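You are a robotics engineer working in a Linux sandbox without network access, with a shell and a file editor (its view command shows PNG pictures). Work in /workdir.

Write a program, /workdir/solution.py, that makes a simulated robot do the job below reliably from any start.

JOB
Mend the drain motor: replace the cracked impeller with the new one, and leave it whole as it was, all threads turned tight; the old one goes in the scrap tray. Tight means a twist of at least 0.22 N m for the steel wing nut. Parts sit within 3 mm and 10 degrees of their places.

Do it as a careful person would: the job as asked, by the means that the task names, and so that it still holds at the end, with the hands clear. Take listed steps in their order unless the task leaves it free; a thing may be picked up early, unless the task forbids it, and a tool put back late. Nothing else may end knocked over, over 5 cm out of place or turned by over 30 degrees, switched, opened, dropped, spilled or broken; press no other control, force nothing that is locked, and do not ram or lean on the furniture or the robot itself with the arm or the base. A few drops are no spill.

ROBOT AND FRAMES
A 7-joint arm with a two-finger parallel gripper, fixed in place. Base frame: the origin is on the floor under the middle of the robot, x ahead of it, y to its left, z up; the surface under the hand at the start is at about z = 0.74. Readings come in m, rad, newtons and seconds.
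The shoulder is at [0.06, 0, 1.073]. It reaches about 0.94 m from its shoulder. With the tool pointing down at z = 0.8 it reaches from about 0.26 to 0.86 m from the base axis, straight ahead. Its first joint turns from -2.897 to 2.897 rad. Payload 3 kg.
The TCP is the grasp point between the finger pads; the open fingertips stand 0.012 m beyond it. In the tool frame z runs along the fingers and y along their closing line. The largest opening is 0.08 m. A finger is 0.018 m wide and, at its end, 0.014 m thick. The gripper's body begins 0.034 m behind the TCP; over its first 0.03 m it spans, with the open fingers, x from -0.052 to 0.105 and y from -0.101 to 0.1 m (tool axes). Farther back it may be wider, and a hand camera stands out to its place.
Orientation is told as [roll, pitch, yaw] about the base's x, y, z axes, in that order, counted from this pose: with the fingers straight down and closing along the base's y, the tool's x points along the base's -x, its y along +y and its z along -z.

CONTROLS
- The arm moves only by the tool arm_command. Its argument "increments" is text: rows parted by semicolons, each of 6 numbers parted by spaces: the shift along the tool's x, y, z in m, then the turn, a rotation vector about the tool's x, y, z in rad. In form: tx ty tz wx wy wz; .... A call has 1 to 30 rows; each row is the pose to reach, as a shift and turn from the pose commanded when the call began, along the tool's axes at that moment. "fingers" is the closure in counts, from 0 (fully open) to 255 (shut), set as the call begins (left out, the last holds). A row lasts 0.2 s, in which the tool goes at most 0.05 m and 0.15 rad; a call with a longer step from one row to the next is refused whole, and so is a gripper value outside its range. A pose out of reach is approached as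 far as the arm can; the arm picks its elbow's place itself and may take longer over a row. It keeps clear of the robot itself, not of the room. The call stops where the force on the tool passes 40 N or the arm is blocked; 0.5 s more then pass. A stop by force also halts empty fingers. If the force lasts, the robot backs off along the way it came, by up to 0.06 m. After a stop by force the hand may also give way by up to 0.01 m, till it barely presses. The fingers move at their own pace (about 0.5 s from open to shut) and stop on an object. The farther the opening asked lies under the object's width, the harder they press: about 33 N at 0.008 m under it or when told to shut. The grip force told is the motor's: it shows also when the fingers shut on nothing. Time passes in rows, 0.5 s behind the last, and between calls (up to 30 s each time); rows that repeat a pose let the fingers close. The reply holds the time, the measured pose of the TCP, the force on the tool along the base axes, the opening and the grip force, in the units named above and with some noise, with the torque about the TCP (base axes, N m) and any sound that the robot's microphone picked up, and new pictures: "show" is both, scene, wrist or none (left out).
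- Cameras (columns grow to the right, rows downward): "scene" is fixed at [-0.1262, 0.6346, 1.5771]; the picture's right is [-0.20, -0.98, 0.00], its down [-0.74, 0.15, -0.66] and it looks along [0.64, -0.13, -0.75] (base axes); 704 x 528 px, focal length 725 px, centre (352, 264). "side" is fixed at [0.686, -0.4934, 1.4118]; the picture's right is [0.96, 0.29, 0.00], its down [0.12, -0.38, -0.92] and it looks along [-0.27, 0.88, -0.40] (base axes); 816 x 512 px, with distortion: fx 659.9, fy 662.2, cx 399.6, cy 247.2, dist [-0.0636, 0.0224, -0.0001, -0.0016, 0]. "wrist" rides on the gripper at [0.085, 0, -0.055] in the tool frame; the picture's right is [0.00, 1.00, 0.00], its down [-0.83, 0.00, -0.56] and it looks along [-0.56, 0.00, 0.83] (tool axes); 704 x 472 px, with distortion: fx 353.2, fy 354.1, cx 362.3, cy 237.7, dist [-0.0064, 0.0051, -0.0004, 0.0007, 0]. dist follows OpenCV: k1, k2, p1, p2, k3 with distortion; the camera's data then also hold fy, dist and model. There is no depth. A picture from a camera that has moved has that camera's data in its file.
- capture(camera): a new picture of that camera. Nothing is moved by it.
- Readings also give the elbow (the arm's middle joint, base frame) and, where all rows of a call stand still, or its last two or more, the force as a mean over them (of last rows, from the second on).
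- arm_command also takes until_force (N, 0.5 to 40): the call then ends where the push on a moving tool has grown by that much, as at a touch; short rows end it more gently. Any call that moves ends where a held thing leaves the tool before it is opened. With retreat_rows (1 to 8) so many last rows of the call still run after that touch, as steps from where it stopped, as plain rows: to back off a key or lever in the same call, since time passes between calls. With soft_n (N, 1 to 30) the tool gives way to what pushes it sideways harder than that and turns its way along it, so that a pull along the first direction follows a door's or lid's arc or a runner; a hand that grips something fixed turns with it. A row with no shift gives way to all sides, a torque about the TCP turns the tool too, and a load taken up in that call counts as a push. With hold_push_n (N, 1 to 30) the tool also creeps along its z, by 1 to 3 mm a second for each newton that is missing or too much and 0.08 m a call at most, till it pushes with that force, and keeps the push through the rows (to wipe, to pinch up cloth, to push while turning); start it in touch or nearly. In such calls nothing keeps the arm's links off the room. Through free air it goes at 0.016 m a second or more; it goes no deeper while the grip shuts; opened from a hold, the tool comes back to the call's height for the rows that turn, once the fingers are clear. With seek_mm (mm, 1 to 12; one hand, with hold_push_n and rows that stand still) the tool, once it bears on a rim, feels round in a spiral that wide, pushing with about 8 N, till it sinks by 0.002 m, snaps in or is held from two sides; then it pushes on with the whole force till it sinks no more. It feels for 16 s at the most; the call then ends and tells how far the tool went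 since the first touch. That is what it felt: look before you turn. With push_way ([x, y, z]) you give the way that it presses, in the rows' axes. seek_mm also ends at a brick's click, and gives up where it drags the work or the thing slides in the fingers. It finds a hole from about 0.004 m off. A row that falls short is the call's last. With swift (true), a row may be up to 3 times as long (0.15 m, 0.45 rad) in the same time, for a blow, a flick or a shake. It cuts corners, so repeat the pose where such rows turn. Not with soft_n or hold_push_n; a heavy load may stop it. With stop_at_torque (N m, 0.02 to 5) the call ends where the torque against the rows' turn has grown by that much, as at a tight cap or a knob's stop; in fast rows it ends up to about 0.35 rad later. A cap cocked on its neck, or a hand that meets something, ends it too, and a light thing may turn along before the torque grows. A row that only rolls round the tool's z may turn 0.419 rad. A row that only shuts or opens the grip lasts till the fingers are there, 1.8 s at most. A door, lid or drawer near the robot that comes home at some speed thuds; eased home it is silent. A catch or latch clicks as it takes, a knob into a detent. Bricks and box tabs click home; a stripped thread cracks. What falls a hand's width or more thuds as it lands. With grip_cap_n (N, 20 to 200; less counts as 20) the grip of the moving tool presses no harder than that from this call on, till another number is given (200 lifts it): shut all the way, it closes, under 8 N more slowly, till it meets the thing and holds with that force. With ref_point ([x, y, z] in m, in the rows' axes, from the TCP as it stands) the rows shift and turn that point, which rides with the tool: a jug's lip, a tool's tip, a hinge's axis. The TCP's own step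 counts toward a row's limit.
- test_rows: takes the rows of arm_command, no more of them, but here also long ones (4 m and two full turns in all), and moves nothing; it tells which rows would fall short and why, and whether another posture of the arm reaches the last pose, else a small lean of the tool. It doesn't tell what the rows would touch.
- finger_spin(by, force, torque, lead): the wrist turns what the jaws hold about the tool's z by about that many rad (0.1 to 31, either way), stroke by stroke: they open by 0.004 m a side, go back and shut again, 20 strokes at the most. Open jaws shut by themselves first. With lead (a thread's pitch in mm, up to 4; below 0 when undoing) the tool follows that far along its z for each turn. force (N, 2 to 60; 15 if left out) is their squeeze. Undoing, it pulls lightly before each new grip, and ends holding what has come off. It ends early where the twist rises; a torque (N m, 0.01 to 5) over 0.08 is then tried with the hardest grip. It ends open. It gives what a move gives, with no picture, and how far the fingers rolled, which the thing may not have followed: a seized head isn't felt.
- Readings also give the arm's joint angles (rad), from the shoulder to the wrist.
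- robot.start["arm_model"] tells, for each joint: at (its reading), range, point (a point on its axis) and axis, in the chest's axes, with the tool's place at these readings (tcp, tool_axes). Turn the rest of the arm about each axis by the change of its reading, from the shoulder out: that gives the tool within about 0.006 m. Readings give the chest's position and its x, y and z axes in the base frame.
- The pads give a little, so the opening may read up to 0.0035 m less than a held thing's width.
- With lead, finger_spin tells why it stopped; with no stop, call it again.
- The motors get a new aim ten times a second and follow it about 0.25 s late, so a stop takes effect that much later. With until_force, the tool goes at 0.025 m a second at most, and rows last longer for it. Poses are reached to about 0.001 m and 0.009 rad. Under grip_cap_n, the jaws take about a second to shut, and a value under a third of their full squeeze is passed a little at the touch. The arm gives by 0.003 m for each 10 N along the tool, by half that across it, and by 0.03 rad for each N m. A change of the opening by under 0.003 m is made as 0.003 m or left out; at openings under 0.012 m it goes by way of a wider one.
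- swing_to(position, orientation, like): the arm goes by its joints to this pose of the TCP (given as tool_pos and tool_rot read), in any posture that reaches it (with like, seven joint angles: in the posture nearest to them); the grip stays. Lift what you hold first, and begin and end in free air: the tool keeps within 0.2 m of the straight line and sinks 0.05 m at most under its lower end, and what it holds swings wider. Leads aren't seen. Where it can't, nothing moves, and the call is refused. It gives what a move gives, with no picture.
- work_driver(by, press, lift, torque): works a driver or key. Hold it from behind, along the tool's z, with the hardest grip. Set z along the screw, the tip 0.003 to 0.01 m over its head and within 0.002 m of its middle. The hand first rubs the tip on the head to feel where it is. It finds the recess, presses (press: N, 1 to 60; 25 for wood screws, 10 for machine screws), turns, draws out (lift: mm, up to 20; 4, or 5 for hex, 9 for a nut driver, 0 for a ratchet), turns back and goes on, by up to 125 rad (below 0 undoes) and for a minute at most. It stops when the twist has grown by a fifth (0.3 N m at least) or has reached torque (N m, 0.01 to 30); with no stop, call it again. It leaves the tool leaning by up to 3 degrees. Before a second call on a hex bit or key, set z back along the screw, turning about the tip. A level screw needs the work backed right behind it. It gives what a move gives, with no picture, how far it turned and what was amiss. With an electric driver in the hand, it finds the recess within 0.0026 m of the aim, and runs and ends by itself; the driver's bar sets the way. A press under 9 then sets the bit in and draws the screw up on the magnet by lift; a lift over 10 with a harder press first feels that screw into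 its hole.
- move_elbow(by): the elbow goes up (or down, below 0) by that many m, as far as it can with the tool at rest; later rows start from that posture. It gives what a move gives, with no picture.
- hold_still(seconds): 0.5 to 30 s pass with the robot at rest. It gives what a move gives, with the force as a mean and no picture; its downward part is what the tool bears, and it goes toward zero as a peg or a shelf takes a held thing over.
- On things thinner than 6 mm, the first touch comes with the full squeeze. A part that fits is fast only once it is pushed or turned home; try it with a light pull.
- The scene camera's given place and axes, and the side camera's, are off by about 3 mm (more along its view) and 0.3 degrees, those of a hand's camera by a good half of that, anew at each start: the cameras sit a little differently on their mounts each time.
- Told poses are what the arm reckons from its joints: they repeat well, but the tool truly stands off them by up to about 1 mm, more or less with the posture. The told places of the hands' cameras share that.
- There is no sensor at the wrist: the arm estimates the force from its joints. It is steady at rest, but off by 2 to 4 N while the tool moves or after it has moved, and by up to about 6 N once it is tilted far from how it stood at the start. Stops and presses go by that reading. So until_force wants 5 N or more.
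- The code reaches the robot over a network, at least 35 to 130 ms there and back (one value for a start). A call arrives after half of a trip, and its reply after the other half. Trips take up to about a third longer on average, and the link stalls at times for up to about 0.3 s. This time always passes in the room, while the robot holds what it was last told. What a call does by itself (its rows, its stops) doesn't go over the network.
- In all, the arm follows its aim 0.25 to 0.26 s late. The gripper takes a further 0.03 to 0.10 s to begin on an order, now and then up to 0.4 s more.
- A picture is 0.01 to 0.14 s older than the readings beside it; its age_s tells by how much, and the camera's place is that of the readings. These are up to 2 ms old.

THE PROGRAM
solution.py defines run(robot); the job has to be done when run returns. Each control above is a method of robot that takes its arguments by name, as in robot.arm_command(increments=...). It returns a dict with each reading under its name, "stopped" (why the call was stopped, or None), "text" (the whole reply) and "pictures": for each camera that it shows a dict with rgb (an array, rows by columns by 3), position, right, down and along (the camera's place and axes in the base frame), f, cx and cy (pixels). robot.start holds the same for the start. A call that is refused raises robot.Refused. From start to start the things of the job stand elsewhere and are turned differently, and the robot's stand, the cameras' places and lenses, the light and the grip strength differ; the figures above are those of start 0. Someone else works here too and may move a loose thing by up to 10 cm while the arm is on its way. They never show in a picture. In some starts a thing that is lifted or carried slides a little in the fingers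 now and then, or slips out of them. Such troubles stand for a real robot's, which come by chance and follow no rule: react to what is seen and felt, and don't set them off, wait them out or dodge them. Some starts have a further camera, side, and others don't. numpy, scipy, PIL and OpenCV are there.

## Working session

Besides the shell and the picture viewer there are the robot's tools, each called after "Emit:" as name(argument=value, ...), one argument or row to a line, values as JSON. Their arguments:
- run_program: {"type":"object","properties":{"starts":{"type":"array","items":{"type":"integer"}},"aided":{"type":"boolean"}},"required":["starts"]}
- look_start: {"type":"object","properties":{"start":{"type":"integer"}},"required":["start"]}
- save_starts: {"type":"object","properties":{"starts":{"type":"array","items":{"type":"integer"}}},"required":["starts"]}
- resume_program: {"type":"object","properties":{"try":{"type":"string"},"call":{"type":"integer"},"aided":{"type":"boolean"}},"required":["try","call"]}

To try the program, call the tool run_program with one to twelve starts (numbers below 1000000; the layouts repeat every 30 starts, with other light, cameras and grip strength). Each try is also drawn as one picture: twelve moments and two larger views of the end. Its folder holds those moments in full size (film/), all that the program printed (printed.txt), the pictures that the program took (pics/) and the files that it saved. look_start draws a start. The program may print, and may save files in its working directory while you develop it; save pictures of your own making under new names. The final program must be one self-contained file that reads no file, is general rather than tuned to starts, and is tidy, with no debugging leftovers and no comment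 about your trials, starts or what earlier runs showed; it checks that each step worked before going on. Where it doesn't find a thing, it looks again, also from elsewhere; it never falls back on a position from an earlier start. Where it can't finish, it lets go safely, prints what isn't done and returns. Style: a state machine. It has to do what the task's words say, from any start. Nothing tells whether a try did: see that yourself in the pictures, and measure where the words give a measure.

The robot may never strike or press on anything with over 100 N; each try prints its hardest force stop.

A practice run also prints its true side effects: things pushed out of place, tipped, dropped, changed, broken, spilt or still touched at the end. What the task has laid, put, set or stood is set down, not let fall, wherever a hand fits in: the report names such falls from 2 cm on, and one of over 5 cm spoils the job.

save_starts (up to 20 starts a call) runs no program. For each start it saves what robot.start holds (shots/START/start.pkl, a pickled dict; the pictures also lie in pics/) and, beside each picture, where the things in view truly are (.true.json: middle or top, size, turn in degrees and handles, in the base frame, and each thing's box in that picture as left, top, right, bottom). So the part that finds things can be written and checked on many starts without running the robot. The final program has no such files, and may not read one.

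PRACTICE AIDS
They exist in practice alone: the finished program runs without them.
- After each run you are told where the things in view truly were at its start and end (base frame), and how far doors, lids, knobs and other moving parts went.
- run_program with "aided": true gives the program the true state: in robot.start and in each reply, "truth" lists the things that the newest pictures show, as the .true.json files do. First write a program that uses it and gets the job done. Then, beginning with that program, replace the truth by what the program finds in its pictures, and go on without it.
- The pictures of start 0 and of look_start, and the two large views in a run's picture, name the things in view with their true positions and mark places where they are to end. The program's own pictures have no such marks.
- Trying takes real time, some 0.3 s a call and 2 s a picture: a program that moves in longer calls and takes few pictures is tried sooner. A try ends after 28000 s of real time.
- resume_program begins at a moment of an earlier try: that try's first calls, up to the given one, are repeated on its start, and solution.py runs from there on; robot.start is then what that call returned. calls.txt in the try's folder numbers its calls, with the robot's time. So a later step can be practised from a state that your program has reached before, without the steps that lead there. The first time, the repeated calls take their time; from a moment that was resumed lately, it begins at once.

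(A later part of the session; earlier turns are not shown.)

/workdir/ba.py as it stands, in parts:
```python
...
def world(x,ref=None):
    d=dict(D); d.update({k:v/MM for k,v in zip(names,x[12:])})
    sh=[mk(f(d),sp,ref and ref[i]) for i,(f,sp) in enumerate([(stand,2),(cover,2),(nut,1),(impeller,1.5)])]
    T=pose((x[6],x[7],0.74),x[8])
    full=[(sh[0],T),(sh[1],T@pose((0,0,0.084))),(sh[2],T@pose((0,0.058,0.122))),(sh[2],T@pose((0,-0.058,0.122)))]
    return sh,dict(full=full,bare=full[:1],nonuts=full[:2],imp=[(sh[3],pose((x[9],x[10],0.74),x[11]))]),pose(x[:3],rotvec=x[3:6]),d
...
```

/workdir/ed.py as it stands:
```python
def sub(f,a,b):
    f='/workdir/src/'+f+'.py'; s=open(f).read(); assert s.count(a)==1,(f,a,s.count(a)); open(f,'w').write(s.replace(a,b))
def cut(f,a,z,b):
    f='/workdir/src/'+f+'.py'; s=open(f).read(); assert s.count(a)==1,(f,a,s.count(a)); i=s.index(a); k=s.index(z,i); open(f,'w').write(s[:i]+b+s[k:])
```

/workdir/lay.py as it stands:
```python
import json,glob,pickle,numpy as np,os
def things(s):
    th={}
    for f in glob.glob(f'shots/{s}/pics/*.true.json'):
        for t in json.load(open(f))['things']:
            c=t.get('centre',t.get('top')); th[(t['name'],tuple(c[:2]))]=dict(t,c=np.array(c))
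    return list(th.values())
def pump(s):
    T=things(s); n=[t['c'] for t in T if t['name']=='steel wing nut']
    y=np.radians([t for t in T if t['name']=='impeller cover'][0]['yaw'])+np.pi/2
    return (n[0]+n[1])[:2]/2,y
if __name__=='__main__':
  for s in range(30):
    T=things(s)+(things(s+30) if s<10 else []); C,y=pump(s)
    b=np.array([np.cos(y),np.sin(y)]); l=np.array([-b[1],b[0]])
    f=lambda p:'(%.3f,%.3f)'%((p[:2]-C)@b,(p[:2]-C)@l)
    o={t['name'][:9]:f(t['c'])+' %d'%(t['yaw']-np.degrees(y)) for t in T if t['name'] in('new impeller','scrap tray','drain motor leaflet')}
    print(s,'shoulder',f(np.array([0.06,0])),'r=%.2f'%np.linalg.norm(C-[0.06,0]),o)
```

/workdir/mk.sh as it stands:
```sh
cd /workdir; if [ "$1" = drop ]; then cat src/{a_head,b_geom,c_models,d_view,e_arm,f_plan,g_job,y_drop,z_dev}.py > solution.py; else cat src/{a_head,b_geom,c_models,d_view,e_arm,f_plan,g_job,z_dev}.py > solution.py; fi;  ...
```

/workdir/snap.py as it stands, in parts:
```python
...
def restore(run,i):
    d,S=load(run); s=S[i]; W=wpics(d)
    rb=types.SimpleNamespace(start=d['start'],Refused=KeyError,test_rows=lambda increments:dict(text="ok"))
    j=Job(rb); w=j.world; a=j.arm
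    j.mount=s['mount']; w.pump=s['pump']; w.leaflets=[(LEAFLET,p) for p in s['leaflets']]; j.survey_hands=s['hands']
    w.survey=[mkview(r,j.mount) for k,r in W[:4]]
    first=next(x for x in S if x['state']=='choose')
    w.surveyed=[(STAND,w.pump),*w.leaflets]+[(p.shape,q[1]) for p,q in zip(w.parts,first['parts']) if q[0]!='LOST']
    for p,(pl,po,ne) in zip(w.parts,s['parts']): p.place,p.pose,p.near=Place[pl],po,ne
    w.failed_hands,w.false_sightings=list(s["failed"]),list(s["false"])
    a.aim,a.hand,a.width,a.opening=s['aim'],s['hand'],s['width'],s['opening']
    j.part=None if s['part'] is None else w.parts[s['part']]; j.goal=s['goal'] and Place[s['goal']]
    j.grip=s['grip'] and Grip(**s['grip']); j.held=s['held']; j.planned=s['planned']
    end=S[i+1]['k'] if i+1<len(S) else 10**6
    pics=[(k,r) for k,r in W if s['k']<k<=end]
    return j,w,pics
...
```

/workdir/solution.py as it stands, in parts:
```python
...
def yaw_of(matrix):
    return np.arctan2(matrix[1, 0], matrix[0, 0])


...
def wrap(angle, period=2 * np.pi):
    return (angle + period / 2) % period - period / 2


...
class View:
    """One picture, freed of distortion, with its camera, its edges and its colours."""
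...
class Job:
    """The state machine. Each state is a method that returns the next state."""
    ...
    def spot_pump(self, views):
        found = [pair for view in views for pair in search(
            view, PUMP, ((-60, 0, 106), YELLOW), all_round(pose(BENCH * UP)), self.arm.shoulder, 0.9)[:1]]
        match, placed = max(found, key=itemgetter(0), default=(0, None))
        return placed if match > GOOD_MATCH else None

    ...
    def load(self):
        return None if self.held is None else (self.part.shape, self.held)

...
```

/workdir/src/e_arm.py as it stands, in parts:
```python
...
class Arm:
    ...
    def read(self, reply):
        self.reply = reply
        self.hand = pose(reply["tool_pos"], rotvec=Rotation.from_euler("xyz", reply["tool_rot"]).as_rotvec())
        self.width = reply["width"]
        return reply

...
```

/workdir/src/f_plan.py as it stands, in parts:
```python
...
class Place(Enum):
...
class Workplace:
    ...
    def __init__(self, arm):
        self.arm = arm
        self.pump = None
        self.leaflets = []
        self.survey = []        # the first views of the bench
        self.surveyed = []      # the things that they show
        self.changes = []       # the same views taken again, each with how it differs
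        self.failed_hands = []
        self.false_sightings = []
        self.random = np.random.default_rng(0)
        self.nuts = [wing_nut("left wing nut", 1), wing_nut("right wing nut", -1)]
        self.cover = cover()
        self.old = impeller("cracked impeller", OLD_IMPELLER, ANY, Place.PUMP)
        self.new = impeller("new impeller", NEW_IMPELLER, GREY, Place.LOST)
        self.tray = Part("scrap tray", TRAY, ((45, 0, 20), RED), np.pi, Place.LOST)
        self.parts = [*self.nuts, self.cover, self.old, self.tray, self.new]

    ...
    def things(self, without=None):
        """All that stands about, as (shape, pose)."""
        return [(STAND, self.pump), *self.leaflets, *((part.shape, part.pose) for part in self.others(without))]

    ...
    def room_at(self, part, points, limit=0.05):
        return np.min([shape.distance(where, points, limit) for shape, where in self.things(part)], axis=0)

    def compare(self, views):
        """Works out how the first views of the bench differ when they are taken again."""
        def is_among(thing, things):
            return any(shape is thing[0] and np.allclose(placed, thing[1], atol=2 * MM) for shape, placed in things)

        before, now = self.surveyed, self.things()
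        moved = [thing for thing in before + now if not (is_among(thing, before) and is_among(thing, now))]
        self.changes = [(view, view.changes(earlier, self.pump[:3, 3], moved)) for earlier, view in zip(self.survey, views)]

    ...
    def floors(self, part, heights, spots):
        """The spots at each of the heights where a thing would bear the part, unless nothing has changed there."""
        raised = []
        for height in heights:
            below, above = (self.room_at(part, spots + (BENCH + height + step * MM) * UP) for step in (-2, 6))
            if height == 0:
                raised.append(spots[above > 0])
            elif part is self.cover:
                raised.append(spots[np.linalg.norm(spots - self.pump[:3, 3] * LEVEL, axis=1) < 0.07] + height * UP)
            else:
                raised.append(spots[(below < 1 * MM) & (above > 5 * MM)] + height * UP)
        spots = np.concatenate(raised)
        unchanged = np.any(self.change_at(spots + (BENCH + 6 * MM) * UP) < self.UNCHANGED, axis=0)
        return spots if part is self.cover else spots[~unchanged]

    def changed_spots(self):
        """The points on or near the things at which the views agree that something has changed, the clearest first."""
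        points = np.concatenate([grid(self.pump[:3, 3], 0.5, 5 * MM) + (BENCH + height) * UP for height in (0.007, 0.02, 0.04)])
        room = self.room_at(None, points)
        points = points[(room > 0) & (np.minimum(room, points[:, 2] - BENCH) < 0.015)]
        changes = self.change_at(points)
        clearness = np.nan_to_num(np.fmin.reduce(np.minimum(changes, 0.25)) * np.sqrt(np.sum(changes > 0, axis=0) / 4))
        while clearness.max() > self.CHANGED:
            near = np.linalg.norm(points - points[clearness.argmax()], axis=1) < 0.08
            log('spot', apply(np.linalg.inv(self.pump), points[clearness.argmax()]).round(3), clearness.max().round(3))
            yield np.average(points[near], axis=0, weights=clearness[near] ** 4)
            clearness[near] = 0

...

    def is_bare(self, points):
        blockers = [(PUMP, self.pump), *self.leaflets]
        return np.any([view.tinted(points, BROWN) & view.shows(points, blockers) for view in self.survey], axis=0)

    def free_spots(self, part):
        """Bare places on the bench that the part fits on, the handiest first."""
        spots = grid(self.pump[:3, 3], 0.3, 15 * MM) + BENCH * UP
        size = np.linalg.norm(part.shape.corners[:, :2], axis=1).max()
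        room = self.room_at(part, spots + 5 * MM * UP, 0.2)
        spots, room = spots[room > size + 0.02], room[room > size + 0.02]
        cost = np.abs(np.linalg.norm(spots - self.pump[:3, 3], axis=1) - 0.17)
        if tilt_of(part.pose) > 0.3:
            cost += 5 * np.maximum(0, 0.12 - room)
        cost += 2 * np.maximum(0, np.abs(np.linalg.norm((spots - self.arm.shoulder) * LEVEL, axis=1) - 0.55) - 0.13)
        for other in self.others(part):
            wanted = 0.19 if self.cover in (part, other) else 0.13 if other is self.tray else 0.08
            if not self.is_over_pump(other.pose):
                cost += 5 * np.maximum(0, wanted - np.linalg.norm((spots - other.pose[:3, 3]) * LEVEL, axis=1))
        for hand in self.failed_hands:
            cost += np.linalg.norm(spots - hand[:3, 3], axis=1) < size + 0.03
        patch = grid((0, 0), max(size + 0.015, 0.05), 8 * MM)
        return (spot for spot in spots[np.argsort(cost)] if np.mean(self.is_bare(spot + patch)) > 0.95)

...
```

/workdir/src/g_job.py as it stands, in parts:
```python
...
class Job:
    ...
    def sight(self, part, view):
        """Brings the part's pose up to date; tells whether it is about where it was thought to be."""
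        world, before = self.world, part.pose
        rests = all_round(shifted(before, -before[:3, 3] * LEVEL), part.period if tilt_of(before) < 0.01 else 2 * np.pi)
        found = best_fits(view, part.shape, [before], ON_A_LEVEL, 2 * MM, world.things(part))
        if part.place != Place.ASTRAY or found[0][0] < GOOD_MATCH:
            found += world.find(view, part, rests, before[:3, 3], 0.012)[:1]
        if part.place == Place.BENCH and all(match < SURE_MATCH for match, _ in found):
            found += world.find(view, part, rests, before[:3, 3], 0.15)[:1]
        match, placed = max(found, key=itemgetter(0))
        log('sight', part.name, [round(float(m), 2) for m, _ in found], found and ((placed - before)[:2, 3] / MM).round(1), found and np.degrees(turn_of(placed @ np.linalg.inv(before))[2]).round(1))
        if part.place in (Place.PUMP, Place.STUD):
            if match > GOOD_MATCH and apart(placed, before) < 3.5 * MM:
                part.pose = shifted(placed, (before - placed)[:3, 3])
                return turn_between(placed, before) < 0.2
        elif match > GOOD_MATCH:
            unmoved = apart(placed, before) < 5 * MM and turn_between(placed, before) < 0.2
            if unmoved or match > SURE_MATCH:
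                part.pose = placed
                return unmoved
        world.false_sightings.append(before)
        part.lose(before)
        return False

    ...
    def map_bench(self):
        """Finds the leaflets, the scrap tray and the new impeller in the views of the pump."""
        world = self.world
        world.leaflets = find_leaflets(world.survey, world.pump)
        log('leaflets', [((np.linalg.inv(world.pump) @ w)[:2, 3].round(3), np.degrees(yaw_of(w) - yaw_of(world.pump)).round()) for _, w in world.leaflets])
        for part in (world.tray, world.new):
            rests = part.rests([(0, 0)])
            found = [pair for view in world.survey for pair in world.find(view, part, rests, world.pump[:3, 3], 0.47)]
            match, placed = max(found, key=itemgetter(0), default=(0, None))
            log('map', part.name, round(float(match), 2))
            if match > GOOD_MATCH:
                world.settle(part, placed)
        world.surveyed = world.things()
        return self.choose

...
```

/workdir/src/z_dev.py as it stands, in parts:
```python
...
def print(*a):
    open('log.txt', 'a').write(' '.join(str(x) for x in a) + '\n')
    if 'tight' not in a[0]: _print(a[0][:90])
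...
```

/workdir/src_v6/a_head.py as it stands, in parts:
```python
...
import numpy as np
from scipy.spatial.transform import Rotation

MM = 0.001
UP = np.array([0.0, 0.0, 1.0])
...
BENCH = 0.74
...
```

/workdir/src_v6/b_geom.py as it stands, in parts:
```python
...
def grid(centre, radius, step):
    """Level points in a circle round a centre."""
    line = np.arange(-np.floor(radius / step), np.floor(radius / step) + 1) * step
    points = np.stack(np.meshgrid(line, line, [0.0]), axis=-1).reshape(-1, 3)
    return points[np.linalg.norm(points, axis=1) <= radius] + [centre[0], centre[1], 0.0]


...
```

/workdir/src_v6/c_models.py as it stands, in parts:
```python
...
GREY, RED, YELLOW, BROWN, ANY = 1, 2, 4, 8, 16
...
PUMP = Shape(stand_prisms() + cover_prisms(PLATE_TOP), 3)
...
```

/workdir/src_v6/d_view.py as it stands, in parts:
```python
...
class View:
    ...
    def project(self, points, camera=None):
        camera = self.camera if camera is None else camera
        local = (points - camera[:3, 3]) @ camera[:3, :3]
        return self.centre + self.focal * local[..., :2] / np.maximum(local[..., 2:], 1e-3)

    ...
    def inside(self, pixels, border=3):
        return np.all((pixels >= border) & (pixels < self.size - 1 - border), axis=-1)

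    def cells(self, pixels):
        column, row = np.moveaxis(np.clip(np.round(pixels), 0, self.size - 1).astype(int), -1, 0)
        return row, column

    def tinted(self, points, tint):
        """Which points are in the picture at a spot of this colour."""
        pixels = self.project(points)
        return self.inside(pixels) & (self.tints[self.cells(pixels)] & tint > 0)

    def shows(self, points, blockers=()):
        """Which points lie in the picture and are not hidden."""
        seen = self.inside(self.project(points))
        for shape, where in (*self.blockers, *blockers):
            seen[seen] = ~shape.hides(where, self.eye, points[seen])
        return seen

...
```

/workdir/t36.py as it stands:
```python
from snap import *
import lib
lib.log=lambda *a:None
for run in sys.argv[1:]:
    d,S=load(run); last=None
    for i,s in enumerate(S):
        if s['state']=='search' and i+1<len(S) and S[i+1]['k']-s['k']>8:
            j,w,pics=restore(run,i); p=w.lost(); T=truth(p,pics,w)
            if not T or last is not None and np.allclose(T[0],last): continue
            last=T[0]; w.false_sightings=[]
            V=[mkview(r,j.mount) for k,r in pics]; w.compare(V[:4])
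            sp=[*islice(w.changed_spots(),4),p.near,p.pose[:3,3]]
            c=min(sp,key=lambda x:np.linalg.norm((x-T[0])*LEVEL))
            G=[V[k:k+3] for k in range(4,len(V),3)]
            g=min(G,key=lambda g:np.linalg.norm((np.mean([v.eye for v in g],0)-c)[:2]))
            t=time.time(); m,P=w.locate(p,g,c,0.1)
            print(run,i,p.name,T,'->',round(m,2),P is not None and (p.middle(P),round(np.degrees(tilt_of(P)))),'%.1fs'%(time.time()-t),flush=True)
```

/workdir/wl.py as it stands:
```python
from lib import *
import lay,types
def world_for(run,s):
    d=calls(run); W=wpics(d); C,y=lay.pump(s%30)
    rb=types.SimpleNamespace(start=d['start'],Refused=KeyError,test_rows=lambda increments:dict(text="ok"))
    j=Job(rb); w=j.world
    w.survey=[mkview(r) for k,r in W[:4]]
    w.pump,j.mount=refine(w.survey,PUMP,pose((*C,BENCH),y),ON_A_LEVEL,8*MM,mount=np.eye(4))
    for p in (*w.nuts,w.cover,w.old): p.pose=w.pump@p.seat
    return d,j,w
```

```bash
cd /workdir; python3 - <<'E'
from ed import *
sub('a_head','from scipy.spatial.transform import Rotation','from scipy.spatial import KDTree\nfrom scipy.spatial.transform import Rotation')
sub('f_plan','''        self.surveyed = []      # the things that they show
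''','''        self.surveyed = []      # the things that they show
        self.bench = None       # the level points at which they show the bench, or a thing on it
''')
sub('f_plan','''    def compare(self, views):''','''    def is_bare(self, points):
        blockers = [(PUMP, self.pump), *self.leaflets]
        return np.any([view.tinted(points, BROWN) & view.shows(points, blockers) for view in self.survey], axis=0)

    def note_survey(self):
        """Keeps what the first views show, to tell later where the bench ends and what has moved."""
        points = grid(self.pump[:3, 3], 0.7, 0.01) + BENCH * UP
        self.bench = KDTree(points[self.is_bare(points) | (self.room_at(None, points) < 0.02), :2])
        self.surveyed = self.things()

    def over_bench(self, points):
        return points[self.bench.query_ball_point(points[:, :2], 0.05, return_length=True) > 25]

    def compare(self, views):''')
sub('f_plan','''    def is_bare(self, points):
        blockers = [(PUMP, self.pump), *self.leaflets]
        return np.any([view.tinted(points, BROWN) & view.shows(points, blockers) for view in self.survey], axis=0)

    def free_spots''','''    def free_spots''')
sub('f_plan','''        raised = []
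        for height in heights:''','''        spots, raised = self.over_bench(spots), []
        for height in heights:''')
sub('f_plan','''        points = np.concatenate([grid(self.pump[:3, 3], 0.5, 5 * MM) + (BENCH + height) * UP for height in (0.007, 0.02, 0.04)])
''','''        points = self.over_bench(grid(self.pump[:3, 3], 0.5, 5 * MM))
        points = np.concatenate([points + (BENCH + height) * UP for height in (0.007, 0.02, 0.04)])
''')
sub('g_job','''before[:3, 3], 0.15)[:1]''','''before[:3, 3], 0.15, floors=world.over_bench)[:1]''')
sub('g_job','''        world.surveyed = world.things()
''','''        world.note_survey()
''')
s=open('snap.py').read()
s=s.replace("    for p,(pl,po,ne) in zip(w.parts,s['parts'])","    for p,(pl,po,ne) in zip(w.parts,first['parts']): p.place,p.pose,p.near=Place[pl],po,ne\n    w.note_survey()\n    for p,(pl,po,ne) in zip(w.parts,s['parts'])")
open('snap.py','w').write(s)
E
cat > t44.py <<'E'
from wl import *
import lib; lib.log=lambda *a:None
T=[]
for run in ('031_start310','031_start41','031_start105','022_start45','022_start50','022_start47'):
    s=int(run.split('start')[1]); d,j,w=world_for(run,s); j.map_bench()
    t=time.time(); P=grid(w.pump[:3,3],0.7,0.005); Q=w.over_bench(P); print(len(P),len(Q),time.time()-t)
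    v=w.survey[0]; im=np.uint8(v.rgb[...,::-1]).copy(); uv=v.project(Q+BENCH*UP); uv=uv[v.inside(uv)]
    m=np.zeros(im.shape[:2],np.uint8); m[v.cells(uv)]=1; m=cv2.dilate(m,np.ones((7,7),np.uint8)); im[m==0]=im[m==0]*0.5+np.array([100,0,0])
    T.append(cv2.resize(im,(520,350)))
cv2.imwrite('o.png',np.vstack([np.hstack(T[:3]),np.hstack(T[3:])]))
E
export OMP_NUM_THREADS=1; python3 t44.py
```

```text
61525 23590 0.09574151039123535
61525 24182 0.08032536506652832
61525 25240 0.0840609073638916
61525 26177 0.0846107006072998
61525 23957 0.07012367248535156
61525 25913 0.08159971237182617
```

View /workdir/o.png

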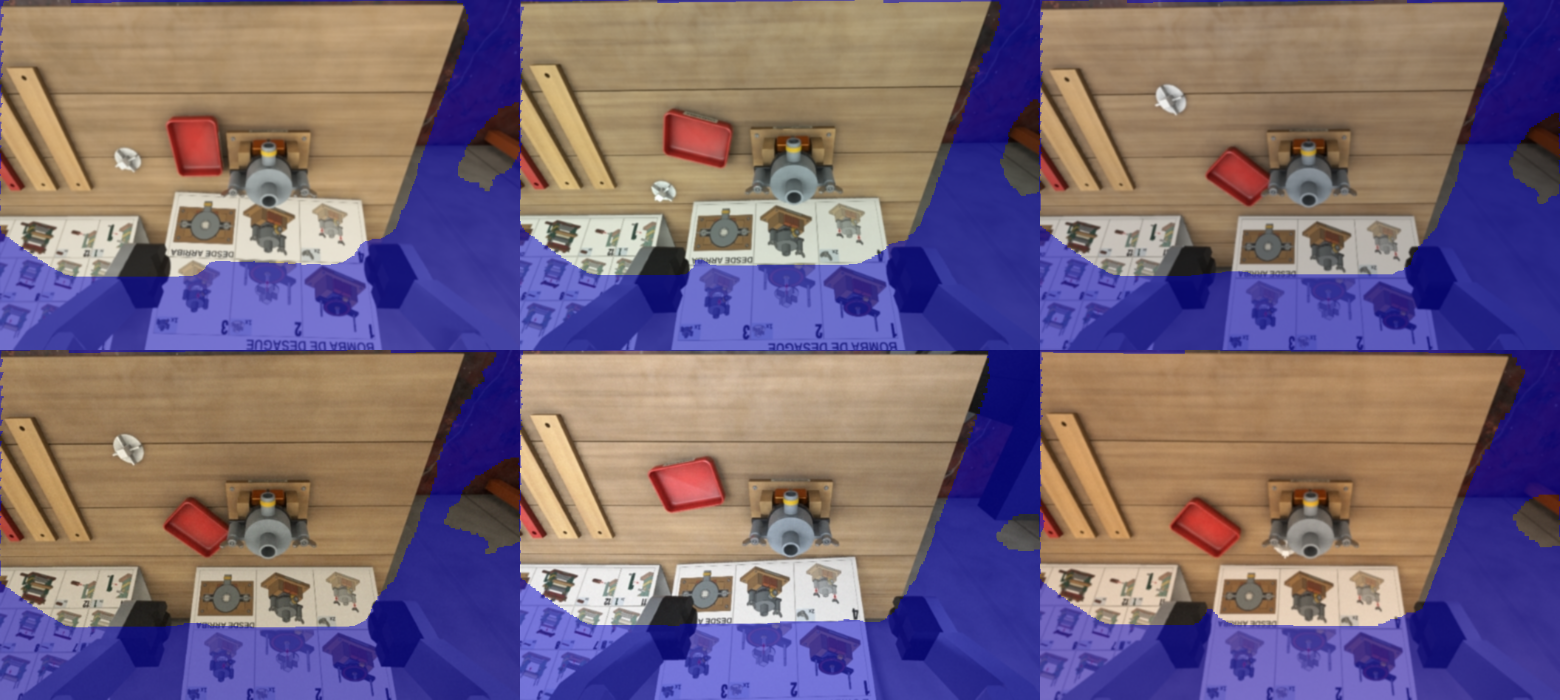

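```bash
cd /workdir; export OMP_NUM_THREADS=1; cat > t45.py <<'E'
from wl import *
import pickle,lib; lib.log=lambda *a:None
for k in range(300,400):
    s=pickle.load(open(f'shots/{k}/start.pkl','rb')); C,y=lay.pump(k%30)
    j=Job(types.SimpleNamespace(start=s,Refused=KeyError)); t=time.time()
    g=j.spot_pump(View(p) for p in s['pictures'].values())
    e=None if g is None else np.linalg.norm(g[:2,3]-C)
    if e is None or e>0.015 or abs(wrap(yaw_of(g)-y))>0.1: print(k,e,g is not None and wrap(yaw_of(g)-y),flush=True)
print('done')
E
(python3 t45.py > r45.txt 2>&1 &); python3 t36.py 020_start25 020_start26 020_start27 021_start102 021_start106 021_start107 2>&1 | cut -c1-170; bash mk.sh; tail -2 solution.py; cp -r src src_v7
```

```text
020_start25 10 left wing nut [array([0.625, 0.313, 0.878]), 0] -> 0.75 (array([0.625, 0.312, 0.878]), 2) 0.2s
020_start25 35 right wing nut [array([0.579, 0.199, 0.764]), 0] -> 0.67 (array([0.579, 0.199, 0.764]), 0) 11.6s
020_start25 89 right wing nut [array([0.469, 0.219, 0.747]), 90] -> 0.75 (array([0.468, 0.218, 0.747]), 95) 8.8s
020_start25 98 right wing nut [array([0.432, 0.253, 0.747]), 90] -> 0.7 (array([0.432, 0.252, 0.747]), 91) 9.3s
020_start25 114 cover [array([0.647, 0.447, 0.775]), 0] -> 0.89 (array([0.663, 0.45 , 0.775]), 0) 20.9s
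020_start25 123 cracked impeller [array([0.763, 0.19 , 0.767]), 43] -> 0.75 (array([0.763, 0.189, 0.766]), 41) 14.2s
020_start26 20 right wing nut [array([0.534, 0.24 , 0.747]), 90] -> 0.7 (array([0.534, 0.239, 0.747]), 90) 10.1s
020_start26 49 cover [array([0.483, 0.237, 0.766]), 136] -> 0.81 (array([0.48 , 0.223, 0.775]), 135) 21.5s
020_start26 106 cover [array([0.614, 0.552, 0.766]), 136] -> 0.84 (array([0.608, 0.539, 0.775]), 135) 18.1s
020_start26 115 cover [array([0.725, 0.499, 0.775]), 0] -> 0.79 (array([0.733, 0.484, 0.775]), 0) 16.9s
020_start26 124 cracked impeller [array([0.541, 0.239, 0.756]), 122] -> 0.71 (array([0.541, 0.239, 0.757]), 122) 16.1s
020_start26 142 new impeller [array([0.695, 0.197, 0.754]), 0] -> 0.79 (array([0.695, 0.196, 0.754]), 0) 6.9s
020_start27 20 right wing nut [array([0.149, 0.605, 0.747]), 90] -> 0.74 (array([0.148, 0.605, 0.748]), 91) 11.0s
020_start27 55 cracked impeller [array([0.277, 0.458, 0.754]), 180] -> 0.92 (array([0.276, 0.459, 0.754]), 179) 7.9s
021_start102 12 left wing nut [array([0.141, 0.502, 0.75 ]), 0] -> 0.64 (array([0.14 , 0.503, 0.75 ]), 1) 5.8s
021_start102 22 right wing nut [array([0.266, 0.595, 0.872]), 0] -> 0.71 (array([0.266, 0.596, 0.872]), 0) 12.8s
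021_start106 38 cracked impeller [array([0.467, 0.573, 0.755]), 3] -> 0.77 (array([0.467, 0.573, 0.755]), 3) 13.4s
021_start106 54 new impeller [array([0.477, 0.6  , 0.754]), 0] -> 0.82 (array([0.477, 0.601, 0.754]), 0) 6.4s
021_start106 63 new impeller [array([0.474, 0.615, 0.754]), 0] -> 0.8 (array([0.474, 0.616, 0.754]), 0) 7.0s
021_start107 52 new impeller [array([0.585, 0.18 , 0.754]), 0] -> 0.84 (array([0.585, 0.18 , 0.754]), 0) 6.9s
021_start107 68 new impeller [array([0.64 , 0.195, 0.838]), 0] -> 0.72 (array([0.64 , 0.195, 0.838]), 0) 14.0s
021_start107 85 new impeller [array([0.638, 0.195, 0.838]), 0] -> 0.76 (array([0.638, 0.195, 0.838]), 1) 11.8s
021_start107 104 new impeller [array([0.497, 0.211, 0.754]), 0] -> 0.84 (array([0.497, 0.211, 0.754]), 0) 7.3s
    finally:
        pickle.dump(dict(start=robot.start, calls=rec.calls), open('calls.pkl', 'wb')); _print('real %.0f cpu %.0f' % (time.time() - t, time.process_time()))
```

Emit:
run_program(
  starts=[103,373,51,52,53,54,55,56,57,58,59,60],
)

```text
start 103: the program ran to its end; ended at 960 s after 505 calls; force stops 0; side effects: none; picture: runs/033_start103/film.png
truly, at the start (base frame, m): new impeller middle [0.383, 0.569, 0.754], turned -137.0 degrees; impeller cover middle [0.144, 0.646, 0.859], turned -45.0 degrees; steel wing nut middle [0.115, 0.699, 0.872], turned -45.0 degrees; steel wing nut middle [0.197, 0.617, 0.872], turned -45.0 degrees; scrap tray top [0.247, 0.489, 0.744], turned 61.0 degrees
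truly, at the end (base frame, m): new impeller middle [0.156, 0.658, 0.84], turned -135.0 degrees; impeller cover middle [0.145, 0.647, 0.859], turned -45.0 degrees; steel wing nut middle [0.115, 0.699, 0.872], turned 126.0 degrees; steel wing nut middle [0.197, 0.617, 0.872], turned 145.0 degrees; cracked impeller middle [0.248, 0.487, 0.758], turned -60.0 degrees; scrap tray top [0.247, 0.489, 0.744], turned 61.0 degrees; scrap tray middle [0.247, 0.489, 0.754], turned 61.0 degrees; feed board middle [0.417, 0.339, 0.746], turned 45.0 degrees; feed board middle [0.47, 0.286, 0.746], turned 45.0 degrees; pressure bar middle [0.516, 0.24, 0.747], turned 45.0 degrees
The drain motor is mended.
real 1807 cpu 65

start 373: the program ran to its end; ended at 976 s after 508 calls; force stops 0; side effects: none; picture: runs/033_start373/film.png
truly, at the start (base frame, m): new impeller middle [0.383, 0.569, 0.754], turned -137.0 degrees; impeller cover middle [0.144, 0.646, 0.859], turned -45.0 degrees; steel wing nut middle [0.115, 0.699, 0.872], turned -45.0 degrees; steel wing nut middle [0.197, 0.617, 0.872], turned -45.0 degrees; scrap tray top [0.247, 0.489, 0.744], turned 61.0 degrees
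truly, at the end (base frame, m): new impeller middle [0.156, 0.658, 0.84], turned -135.0 degrees; impeller cover middle [0.144, 0.646, 0.859], turned -45.0 degrees; steel wing nut middle [0.115, 0.699, 0.872], turned 160.0 degrees; steel wing nut middle [0.197, 0.617, 0.872], turned -22.0 degrees; cracked impeller middle [0.25, 0.491, 0.758], turned -59.0 degrees; scrap tray top [0.247, 0.489, 0.744], turned 61.0 degrees; scrap tray middle [0.247, 0.489, 0.754], turned 61.0 degrees; feed board middle [0.417, 0.339, 0.746], turned 45.0 degrees; feed board middle [0.47, 0.286, 0.746], turned 45.0 degrees; pressure bar middle [0.516, 0.24, 0.747], turned 45.0 degrees
Trouble: the hand did not arrive (stopped in row 5: the held thing left the tool; the comm
The drain motor is mended.
real 1749 cpu 74

start 51: the program ran to its end; ended at 903 s after 483 calls; force stops 0; side effects: none; picture: runs/033_start51/film.png
truly, at the start (base frame, m): new impeller middle [0.411, 0.515, 0.754], turned 45.0 degrees; impeller cover middle [0.25, 0.54, 0.859], turned -45.0 degrees; steel wing nut middle [0.221, 0.593, 0.872], turned -45.0 degrees; steel wing nut middle [0.303, 0.511, 0.872], turned -45.0 degrees; scrap tray top [0.32, 0.411, 0.744], turned 49.0 degrees; feed board middle [0.523, 0.233, 0.746], turned 45.0 degrees; feed board middle [0.576, 0.18, 0.746], turned 45.0 degrees
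truly, at the end (base frame, m): new impeller middle [0.262, 0.552, 0.84], turned 45.0 degrees; impeller cover middle [0.251, 0.541, 0.859], turned -45.0 degrees; steel wing nut middle [0.221, 0.593, 0.872], turned 128.0 degrees; steel wing nut middle [0.303, 0.511, 0.872], turned 149.0 degrees; cracked impeller middle [0.32, 0.41, 0.758], turned -30.0 degrees; scrap tray top [0.32, 0.411, 0.744], turned 49.0 degrees; scrap tray middle [0.32, 0.411, 0.754], turned 49.0 degrees; feed board middle [0.523, 0.233, 0.746], turned 45.0 degrees; drain motor leaflet middle [0.481, 0.695, 0.873], turned -45.0 degrees; feed board middle [0.576, 0.18, 0.746], turned 45.0 degrees
The drain motor is mended.
real 1694 cpu 56

start 52: the program ran to its end; ended at 1026 s after 555 calls; force stops 0; side effects: none; picture: runs/033_start52/film.png
truly, at the start (base frame, m): new impeller middle [0.518, 0.596, 0.754], turned -91.0 degrees; impeller cover middle [0.25, 0.682, 0.859], turned -45.0 degrees; steel wing nut middle [0.221, 0.734, 0.872], turned -45.0 degrees; steel wing nut middle [0.303, 0.652, 0.872], turned -45.0 degrees; scrap tray top [0.407, 0.562, 0.744], turned 141.0 degrees
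truly, at the end (base frame, m): new impeller middle [0.262, 0.693, 0.84], turned -45.0 degrees; impeller cover middle [0.25, 0.682, 0.859], turned -45.0 degrees; steel wing nut middle [0.221, 0.734, 0.872], turned 131.0 degrees; steel wing nut middle [0.303, 0.652, 0.872], turned 142.0 degrees; cracked impeller middle [0.406, 0.562, 0.758], turned -60.0 degrees; scrap tray top [0.407, 0.562, 0.744], turned 141.0 degrees; scrap tray middle [0.407, 0.562, 0.754], turned 141.0 degrees; feed board middle [0.523, 0.375, 0.746], turned 45.0 degrees; feed board middle [0.576, 0.322, 0.746], turned 45.0 degrees; drain motor leaflet middle [0.447, 0.886, 0.873], turned -46.0 degrees; pressure bar middle [0.622, 0.276, 0.747], turned 45.0 degrees
Trouble: the cracked impeller is not in the fingers.
Trouble: the hand did not arrive (stopped in row 19: the held thing left the tool; the com
The drain motor is mended.
real 1792 cpu 83

start 53: the program ran to its end; ended at 897 s after 485 calls; force stops 0; side effects: none; picture: runs/033_start53/film.png
truly, at the start (base frame, m): new impeller middle [0.719, 0.229, 0.754], turned 87.0 degrees; impeller cover middle [0.609, 0.205, 0.859], turned -90.0 degrees; steel wing nut middle [0.625, 0.263, 0.872], turned -90.0 degrees; steel wing nut middle [0.625, 0.147, 0.872], turned -90.0 degrees; scrap tray top [0.673, 0.036, 0.744], turned -80.0 degrees
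truly, at the end (base frame, m): new impeller middle [0.625, 0.205, 0.84], turned 90.0 degrees; impeller cover middle [0.609, 0.205, 0.859], turned -90.0 degrees; steel wing nut middle [0.625, 0.263, 0.872], turned 81.0 degrees; steel wing nut middle [0.625, 0.147, 0.872], turned 93.0 degrees; cracked impeller middle [0.675, 0.035, 0.758], turned -105.0 degrees; scrap tray top [0.673, 0.036, 0.744], turned -81.0 degrees; scrap tray middle [0.673, 0.036, 0.754], turned -81.0 degrees; drain motor leaflet middle [0.879, 0.158, 0.873], turned -87.0 degrees; feed board middle [0.585, -0.205, 0.746], turned 0.0 degrees; feed board middle [0.585, -0.28, 0.746], turned 0.0 degrees
The drain motor is mended.
real 1666 cpu 81

start 54: the program ran to its end; ended at 1188 s after 644 calls; force stops 0; side effects: none; picture: runs/033_start54/film.png
truly, at the start (base frame, m): new impeller middle [0.248, 0.426, 0.754], turned -80.0 degrees; impeller cover middle [0.286, 0.505, 0.859], turned -45.0 degrees; steel wing nut middle [0.256, 0.557, 0.872], turned -45.0 degrees; steel wing nut middle [0.338, 0.475, 0.872], turned -45.0 degrees; cracked impeller middle [0.297, 0.516, 0.84], turned -45.0 degrees; scrap tray top [0.474, 0.453, 0.744], turned -2.0 degrees; scrap tray middle [0.474, 0.453, 0.754], turned -2.0 degrees
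truly, at the end (base frame, m): new impeller middle [0.297, 0.517, 0.84], turned -135.0 degrees; impeller cover middle [0.286, 0.504, 0.859], turned -45.0 degrees; steel wing nut middle [0.256, 0.557, 0.872], turned 117.0 degrees; steel wing nut middle [0.338, 0.475, 0.872], turned 139.0 degrees; cracked impeller middle [0.476, 0.455, 0.758], turned -60.0 degrees; scrap tray top [0.474, 0.453, 0.744], turned -2.0 degrees; scrap tray middle [0.474, 0.453, 0.754], turned -2.0 degrees; feed board middle [0.559, 0.198, 0.746], turned 45.0 degrees; drain motor leaflet middle [0.483, 0.71, 0.873], turned -46.0 degrees; feed board middle [0.612, 0.145, 0.746], turned 45.0 degrees; wringer leaflet middle [0.851, 0.335, 0.873], turned -45.0 degrees
Trouble: the hand did not arrive (stopped in row 14: the held thing left the tool; the com
Trouble: the hand did not arrive (stopped in row 13: the held thing left the tool; the com
The drain motor is mended.
real 2091 cpu 112

start 55: the program ran to its end; ended at 878 s after 451 calls; force stops 0; side effects: none; picture: runs/033_start55/film.png
truly, at the start (base frame, m): new impeller middle [0.542, 0.096, 0.754], turned 104.0 degrees; impeller cover middle [0.609, 0.255, 0.859], turned -90.0 degrees; steel wing nut middle [0.625, 0.313, 0.872], turned -90.0 degrees; steel wing nut middle [0.625, 0.197, 0.872], turned -90.0 degrees; scrap tray top [0.691, 0.121, 0.744], turned 179.0 degrees
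truly, at the end (base frame, m): new impeller middle [0.625, 0.255, 0.84], turned 90.0 degrees; impeller cover middle [0.609, 0.255, 0.859], turned -90.0 degrees; steel wing nut middle [0.625, 0.313, 0.872], turned 68.0 degrees; steel wing nut middle [0.625, 0.197, 0.872], turned 90.0 degrees; cracked impeller middle [0.69, 0.122, 0.758], turned -105.0 degrees; scrap tray top [0.691, 0.121, 0.744], turned 179.0 degrees; scrap tray middle [0.691, 0.121, 0.754], turned 179.0 degrees; drain motor leaflet middle [0.874, 0.23, 0.873], turned -92.0 degrees; feed board middle [0.585, -0.155, 0.746], turned 0.0 degrees; feed board middle [0.585, -0.23, 0.746], turned 0.0 degrees
The drain motor is mended.
real 1629 cpu 56

start 56: the program ran to its end; ended at 1016 s after 520 calls; force stops 0; side effects: none; picture: runs/033_start56/film.png
truly, at the start (base frame, m): new impeller middle [0.705, 0.18, 0.754], turned -54.0 degrees; impeller cover middle [0.609, 0.305, 0.859], turned -90.0 degrees; steel wing nut middle [0.625, 0.363, 0.872], turned -90.0 degrees; steel wing nut middle [0.625, 0.247, 0.872], turned -90.0 degrees; scrap tray top [0.59, 0.153, 0.744], turned -99.0 degrees
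truly, at the end (base frame, m): new impeller middle [0.625, 0.306, 0.84], turned 0.0 degrees; impeller cover middle [0.609, 0.306, 0.859], turned -90.0 degrees; steel wing nut middle [0.625, 0.363, 0.872], turned 75.0 degrees; steel wing nut middle [0.625, 0.247, 0.872], turned 98.0 degrees; cracked impeller middle [0.589, 0.155, 0.758], turned -75.0 degrees; scrap tray top [0.59, 0.153, 0.744], turned -99.0 degrees; scrap tray middle [0.59, 0.153, 0.754], turned -99.0 degrees; feed board middle [0.585, -0.105, 0.746], turned 0.0 degrees; feed board middle [0.585, -0.18, 0.746], turned 0.0 degrees; drain motor leaflet middle [0.889, 0.305, 0.873], turned -90.0 degrees
Trouble: the hand did not arrive (stopped in row 8: the held thing left the tool; the comm
Trouble: the hand did not arrive (stopped in row 5: the held thing left the tool; the comm
Trouble: the hand did not arrive (stopped in row 7: the held thing left the tool; the comm
The drain motor is mended.
real 1771 cpu 95

start 57: the program ran to its end; ended at 978 s after 524 calls; force stops 0; side effects: none; picture: runs/033_start57/film.png
truly, at the start (base frame, m): new impeller middle [0.529, 0.49, 0.754], turned 113.0 degrees; impeller cover middle [0.286, 0.646, 0.859], turned -45.0 degrees; steel wing nut middle [0.256, 0.699, 0.872], turned -45.0 degrees; steel wing nut middle [0.338, 0.617, 0.872], turned -45.0 degrees; scrap tray top [0.387, 0.523, 0.744], turned 111.0 degrees; feed board middle [0.559, 0.339, 0.746], turned 45.0 degrees; scrap tray middle [0.387, 0.523, 0.754], turned 111.0 degrees; feed board middle [0.612, 0.286, 0.746], turned 45.0 degrees
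truly, at the end (base frame, m): new impeller middle [0.297, 0.657, 0.84], turned 135.0 degrees; impeller cover middle [0.286, 0.646, 0.859], turned -45.0 degrees; steel wing nut middle [0.256, 0.699, 0.872], turned 122.0 degrees; steel wing nut middle [0.338, 0.617, 0.872], turned 156.0 degrees; cracked impeller middle [0.385, 0.525, 0.758], turned -30.0 degrees; scrap tray top [0.388, 0.523, 0.744], turned 111.0 degrees; scrap tray middle [0.388, 0.523, 0.754], turned 111.0 degrees; feed board middle [0.559, 0.339, 0.746], turned 45.0 degrees; drain motor leaflet middle [0.49, 0.767, 0.873], turned -44.0 degrees; feed board middle [0.612, 0.286, 0.746], turned 45.0 degrees
The drain motor is mended.
real 1751 cpu 79

start 58: the program ran to its end; ended at 877 s after 471 calls; force stops 0; side effects: none; picture: runs/033_start58/film.png
truly, at the start (base frame, m): new impeller middle [0.447, 0.507, 0.754], turned -46.0 degrees; impeller cover middle [0.321, 0.469, 0.859], turned -45.0 degrees; steel wing nut middle [0.291, 0.522, 0.872], turned -45.0 degrees; steel wing nut middle [0.373, 0.44, 0.872], turned -45.0 degrees; cracked impeller middle [0.332, 0.481, 0.84], turned -45.0 degrees; scrap tray top [0.422, 0.353, 0.744], turned 145.0 degrees; scrap tray middle [0.422, 0.353, 0.754], turned 145.0 degrees
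truly, at the end (base frame, m): new impeller middle [0.332, 0.481, 0.84], turned -45.0 degrees; impeller cover middle [0.321, 0.47, 0.859], turned -45.0 degrees; steel wing nut middle [0.291, 0.522, 0.872], turned 111.0 degrees; steel wing nut middle [0.373, 0.44, 0.872], turned 127.0 degrees; cracked impeller middle [0.424, 0.352, 0.758], turned -15.0 degrees; scrap tray top [0.422, 0.353, 0.744], turned 145.0 degrees; scrap tray middle [0.422, 0.353, 0.754], turned 145.0 degrees; feed board middle [0.594, 0.163, 0.746], turned 45.0 degrees; feed board middle [0.647, 0.11, 0.746], turned 45.0 degrees; drain motor leaflet middle [0.49, 0.678, 0.873], turned -45.0 degrees
The drain motor is mended.
real 1681 cpu 62

start 59: the program ran to its end; ended at 836 s after 438 calls; force stops 0; side effects: none; picture: runs/033_start59/film.png
truly, at the start (base frame, m): new impeller middle [0.632, 0.461, 0.754], turned -8.0 degrees; impeller cover middle [0.356, 0.575, 0.859], turned -45.0 degrees; steel wing nut middle [0.327, 0.628, 0.872], turned -45.0 degrees; steel wing nut middle [0.409, 0.546, 0.872], turned -45.0 degrees; scrap tray top [0.484, 0.421, 0.744], turned -45.0 degrees; scrap tray middle [0.484, 0.421, 0.754], turned -45.0 degrees; feed board middle [0.629, 0.269, 0.746], turned 45.0 degrees; feed board middle [0.682, 0.216, 0.746], turned 45.0 degrees; pressure bar middle [0.728, 0.17, 0.747], turned 45.0 degrees
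truly, at the end (base frame, m): new impeller middle [0.368, 0.587, 0.84], turned 45.0 degrees; impeller cover middle [0.356, 0.576, 0.859], turned -45.0 degrees; steel wing nut middle [0.327, 0.628, 0.872], turned 126.0 degrees; steel wing nut middle [0.409, 0.546, 0.872], turned 143.0 degrees; cracked impeller middle [0.485, 0.421, 0.758], turned -60.0 degrees; scrap tray top [0.484, 0.421, 0.744], turned -45.0 degrees; scrap tray middle [0.484, 0.421, 0.754], turned -45.0 degrees; feed board middle [0.629, 0.269, 0.746], turned 45.0 degrees; feed board middle [0.682, 0.216, 0.746], turned 45.0 degrees; pressure bar middle [0.728, 0.17, 0.747], turned 45.0 degrees
The drain motor is mended.
real 1661 cpu 52

start 60: the program ran to its end; ended at 920 s after 498 calls; force stops 0; side effects: none; picture: runs/033_start60/film.png
truly, at the start (base frame, m): new impeller middle [0.476, 0.635, 0.754], turned 53.0 degrees; impeller cover middle [0.356, 0.575, 0.859], turned -45.0 degrees; steel wing nut middle [0.327, 0.628, 0.872], turned -45.0 degrees; steel wing nut middle [0.409, 0.546, 0.872], turned -45.0 degrees; scrap tray top [0.541, 0.474, 0.744], turned 82.0 degrees
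truly, at the end (base frame, m): new impeller middle [0.368, 0.587, 0.84], turned 135.0 degrees; impeller cover middle [0.356, 0.576, 0.859], turned -45.0 degrees; steel wing nut middle [0.327, 0.628, 0.872], turned 120.0 degrees; steel wing nut middle [0.409, 0.546, 0.872], turned 126.0 degrees; cracked impeller middle [0.542, 0.476, 0.758], turned -60.0 degrees; scrap tray top [0.541, 0.474, 0.744], turned 82.0 degrees; scrap tray middle [0.541, 0.474, 0.754], turned 82.0 degrees; feed board middle [0.629, 0.269, 0.746], turned 45.0 degrees; feed board middle [0.682, 0.216, 0.746], turned 45.0 degrees; drain motor leaflet middle [0.538, 0.777, 0.873], turned -44.0 degrees; wringer leaflet middle [0.922, 0.406, 0.873], turned -45.0 degrees; pressure bar middle [0.728, 0.17, 0.747], turned 45.0 degrees
The drain motor is mended.
real 1772 cpu 73
```

```bash
cd /workdir; cat r45.txt; for s in 373 52 54 56; do echo "== $s"; grep -nE -B3 -A2 'Trouble' runs/033_start$s/log.txt | grep -v ' pic' | cut -c1-150; grep -E 'found|      search' runs/033_start$s/log.txt; done; grep -c SLID runs/033_*/log.txt; grep -h 'true twist' runs/033_*/log.txt | tr -d '\n' | sed 's/ *true twist//g'
```

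```text
379 0.016409571936402967 0.004754844476747344
done
== 373
233- 503.6 s  choose left wing nut #281 cpu 52
234- 503.6 s  fit left wing nut #281 cpu 52
235-      #282 stop: stopped in row 5: the held thing left the tool; the commanded pose is now the measured one
236:Trouble: the hand did not arrive (stopped in row 5: the held thing left the tool; the commanded pose is now the measured one).
237- 505.0 s  recover left wing nut #282 cpu 52
238- 509.2 s  choose left wing nut #284 cpu 52
      search left wing nut 0.72
      found left wing nut ASTRAY [0.1021 0.5217 0.7474] 90.0 None
== 52
134- 358.3 s  lift cracked impeller #198 cpu 40
135-      #199 stop: stopped in row 6: the held thing left the tool; the commanded pose is now the measured one
137:Trouble: the cracked impeller is not in the fingers.
138- 360.6 s  recover cracked impeller #200 cpu 40
139- 364.7 s  choose cracked impeller #202 cpu 40
--
276- 556.3 s  fit left wing nut #309 cpu 66
277-      #310 stop: stopped in row 19: the held thing left the tool; the commanded pose is now the measured one
278-      #310 heard: thud
279:Trouble: the hand did not arrive (stopped in row 19: the held thing left the tool; the commanded pose is now the measured one).
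280- 560.6 s  recover left wing nut #310 cpu 66
281- 564.7 s  choose left wing nut #312 cpu 66
      search cracked impeller 0.58
      search cracked impeller 0.75
      found cracked impeller PUMP [0.2612 0.6931 0.84  ] 0.0 None
      search left wing nut 0.69
      found left wing nut BENCH [0.1713 0.6324 0.7505] 0.0 None
== 54
284- 579.1 s  fit left wing nut #315 cpu 81
285-      #316 stop: stopped in row 14: the held thing left the tool; the commanded pose is now the measured one
286-      #316 heard: thud
287:Trouble: the hand did not arrive (stopped in row 14: the held thing left the tool; the commanded pose is now the measured one).
288- 582.5 s  recover left wing nut #316 cpu 81
289- 586.7 s  choose left wing nut #318 cpu 81
--
408- 894.5 s  fit right wing nut #488 cpu 98
409-      #490 stop: stopped in row 13: the held thing left the tool; the commanded pose is now the measured one
410-      #490 heard: thud
411:Trouble: the hand did not arrive (stopped in row 13: the held thing left the tool; the commanded pose is now the measured one).
412- 898.7 s  recover right wing nut #490 cpu 98
413- 902.8 s  choose right wing nut #492 cpu 98
      search left wing nut 0.63
      found left wing nut BENCH [0.2563 0.6748 0.7505] 0.0 None
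      search left wing nut 0.62
      found left wing nut BENCH [0.1888 0.6204 0.7505] 0.0 None
      search right wing nut 0.63
      found right wing nut BENCH [0.1611 0.55   0.7505] 0.0 None
== 56
117- 339.9 s  choose cover #182 cpu 37
118- 339.9 s  park cover #182 cpu 37
119-      #183 stop: stopped in row 8: the held thing left the tool; the commanded pose is now the measured one
120:Trouble: the hand did not arrive (stopped in row 8: the held thing left the tool; the commanded pose is now the measured one).
121- 343.1 s  recover cover #183 cpu 38
122- 344.1 s  choose cover #184 cpu 38
--
211- 478.4 s  choose cover #250 cpu 65
212- 478.4 s  fit cover #250 cpu 65
213-      #251 stop: stopped in row 5: the held thing left the tool; the commanded pose is now the measured one
214:Trouble: the hand did not arrive (stopped in row 5: the held thing left the tool; the commanded pose is now the measured one).
215- 479.9 s  recover cover #251 cpu 65
216- 484.1 s  choose cover #253 cpu 65
--
279- 580.7 s  fit left wing nut #296 cpu 89
280-      #298 stop: stopped in row 7: the held thing left the tool; the commanded pose is now the measured one
281-      #298 heard: thud
282:Trouble: the hand did not arrive (stopped in row 7: the held thing left the tool; the commanded pose is now the measured one).
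283- 583.8 s  recover left wing nut #298 cpu 89
284- 588.0 s  choose left wing nut #300 cpu 89
      search cover 0.85
      found cover BENCH [0.6682 0.4408 0.775 ] 0.0 None
      search cover 0.87
      found cover BENCH [0.6822 0.4264 0.775 ] 0.0 None
      search left wing nut 0.66
      found left wing nut BENCH [0.5045 0.427  0.7505] 0.0 None
runs/033_start103/log.txt:0
runs/033_start373/log.txt:1
runs/033_start51/log.txt:0
runs/033_start52/log.txt:2
runs/033_start53/log.txt:0
runs/033_start54/log.txt:1
runs/033_start55/log.txt:0
runs/033_start56/log.txt:1
runs/033_start57/log.txt:0
runs/033_start58/log.txt:2
runs/033_start59/log.txt:2
runs/033_start60/log.txt:0
 0.77 0.74 0.47 0.41 0.62 0.55 0.64 0.63 0.73 0.62 0.66 0.82 0.68 0.76 0.85 0.75 0.62 0.68 0.55 0.63 0.78 0.59 0.56 0.73 1.0
```

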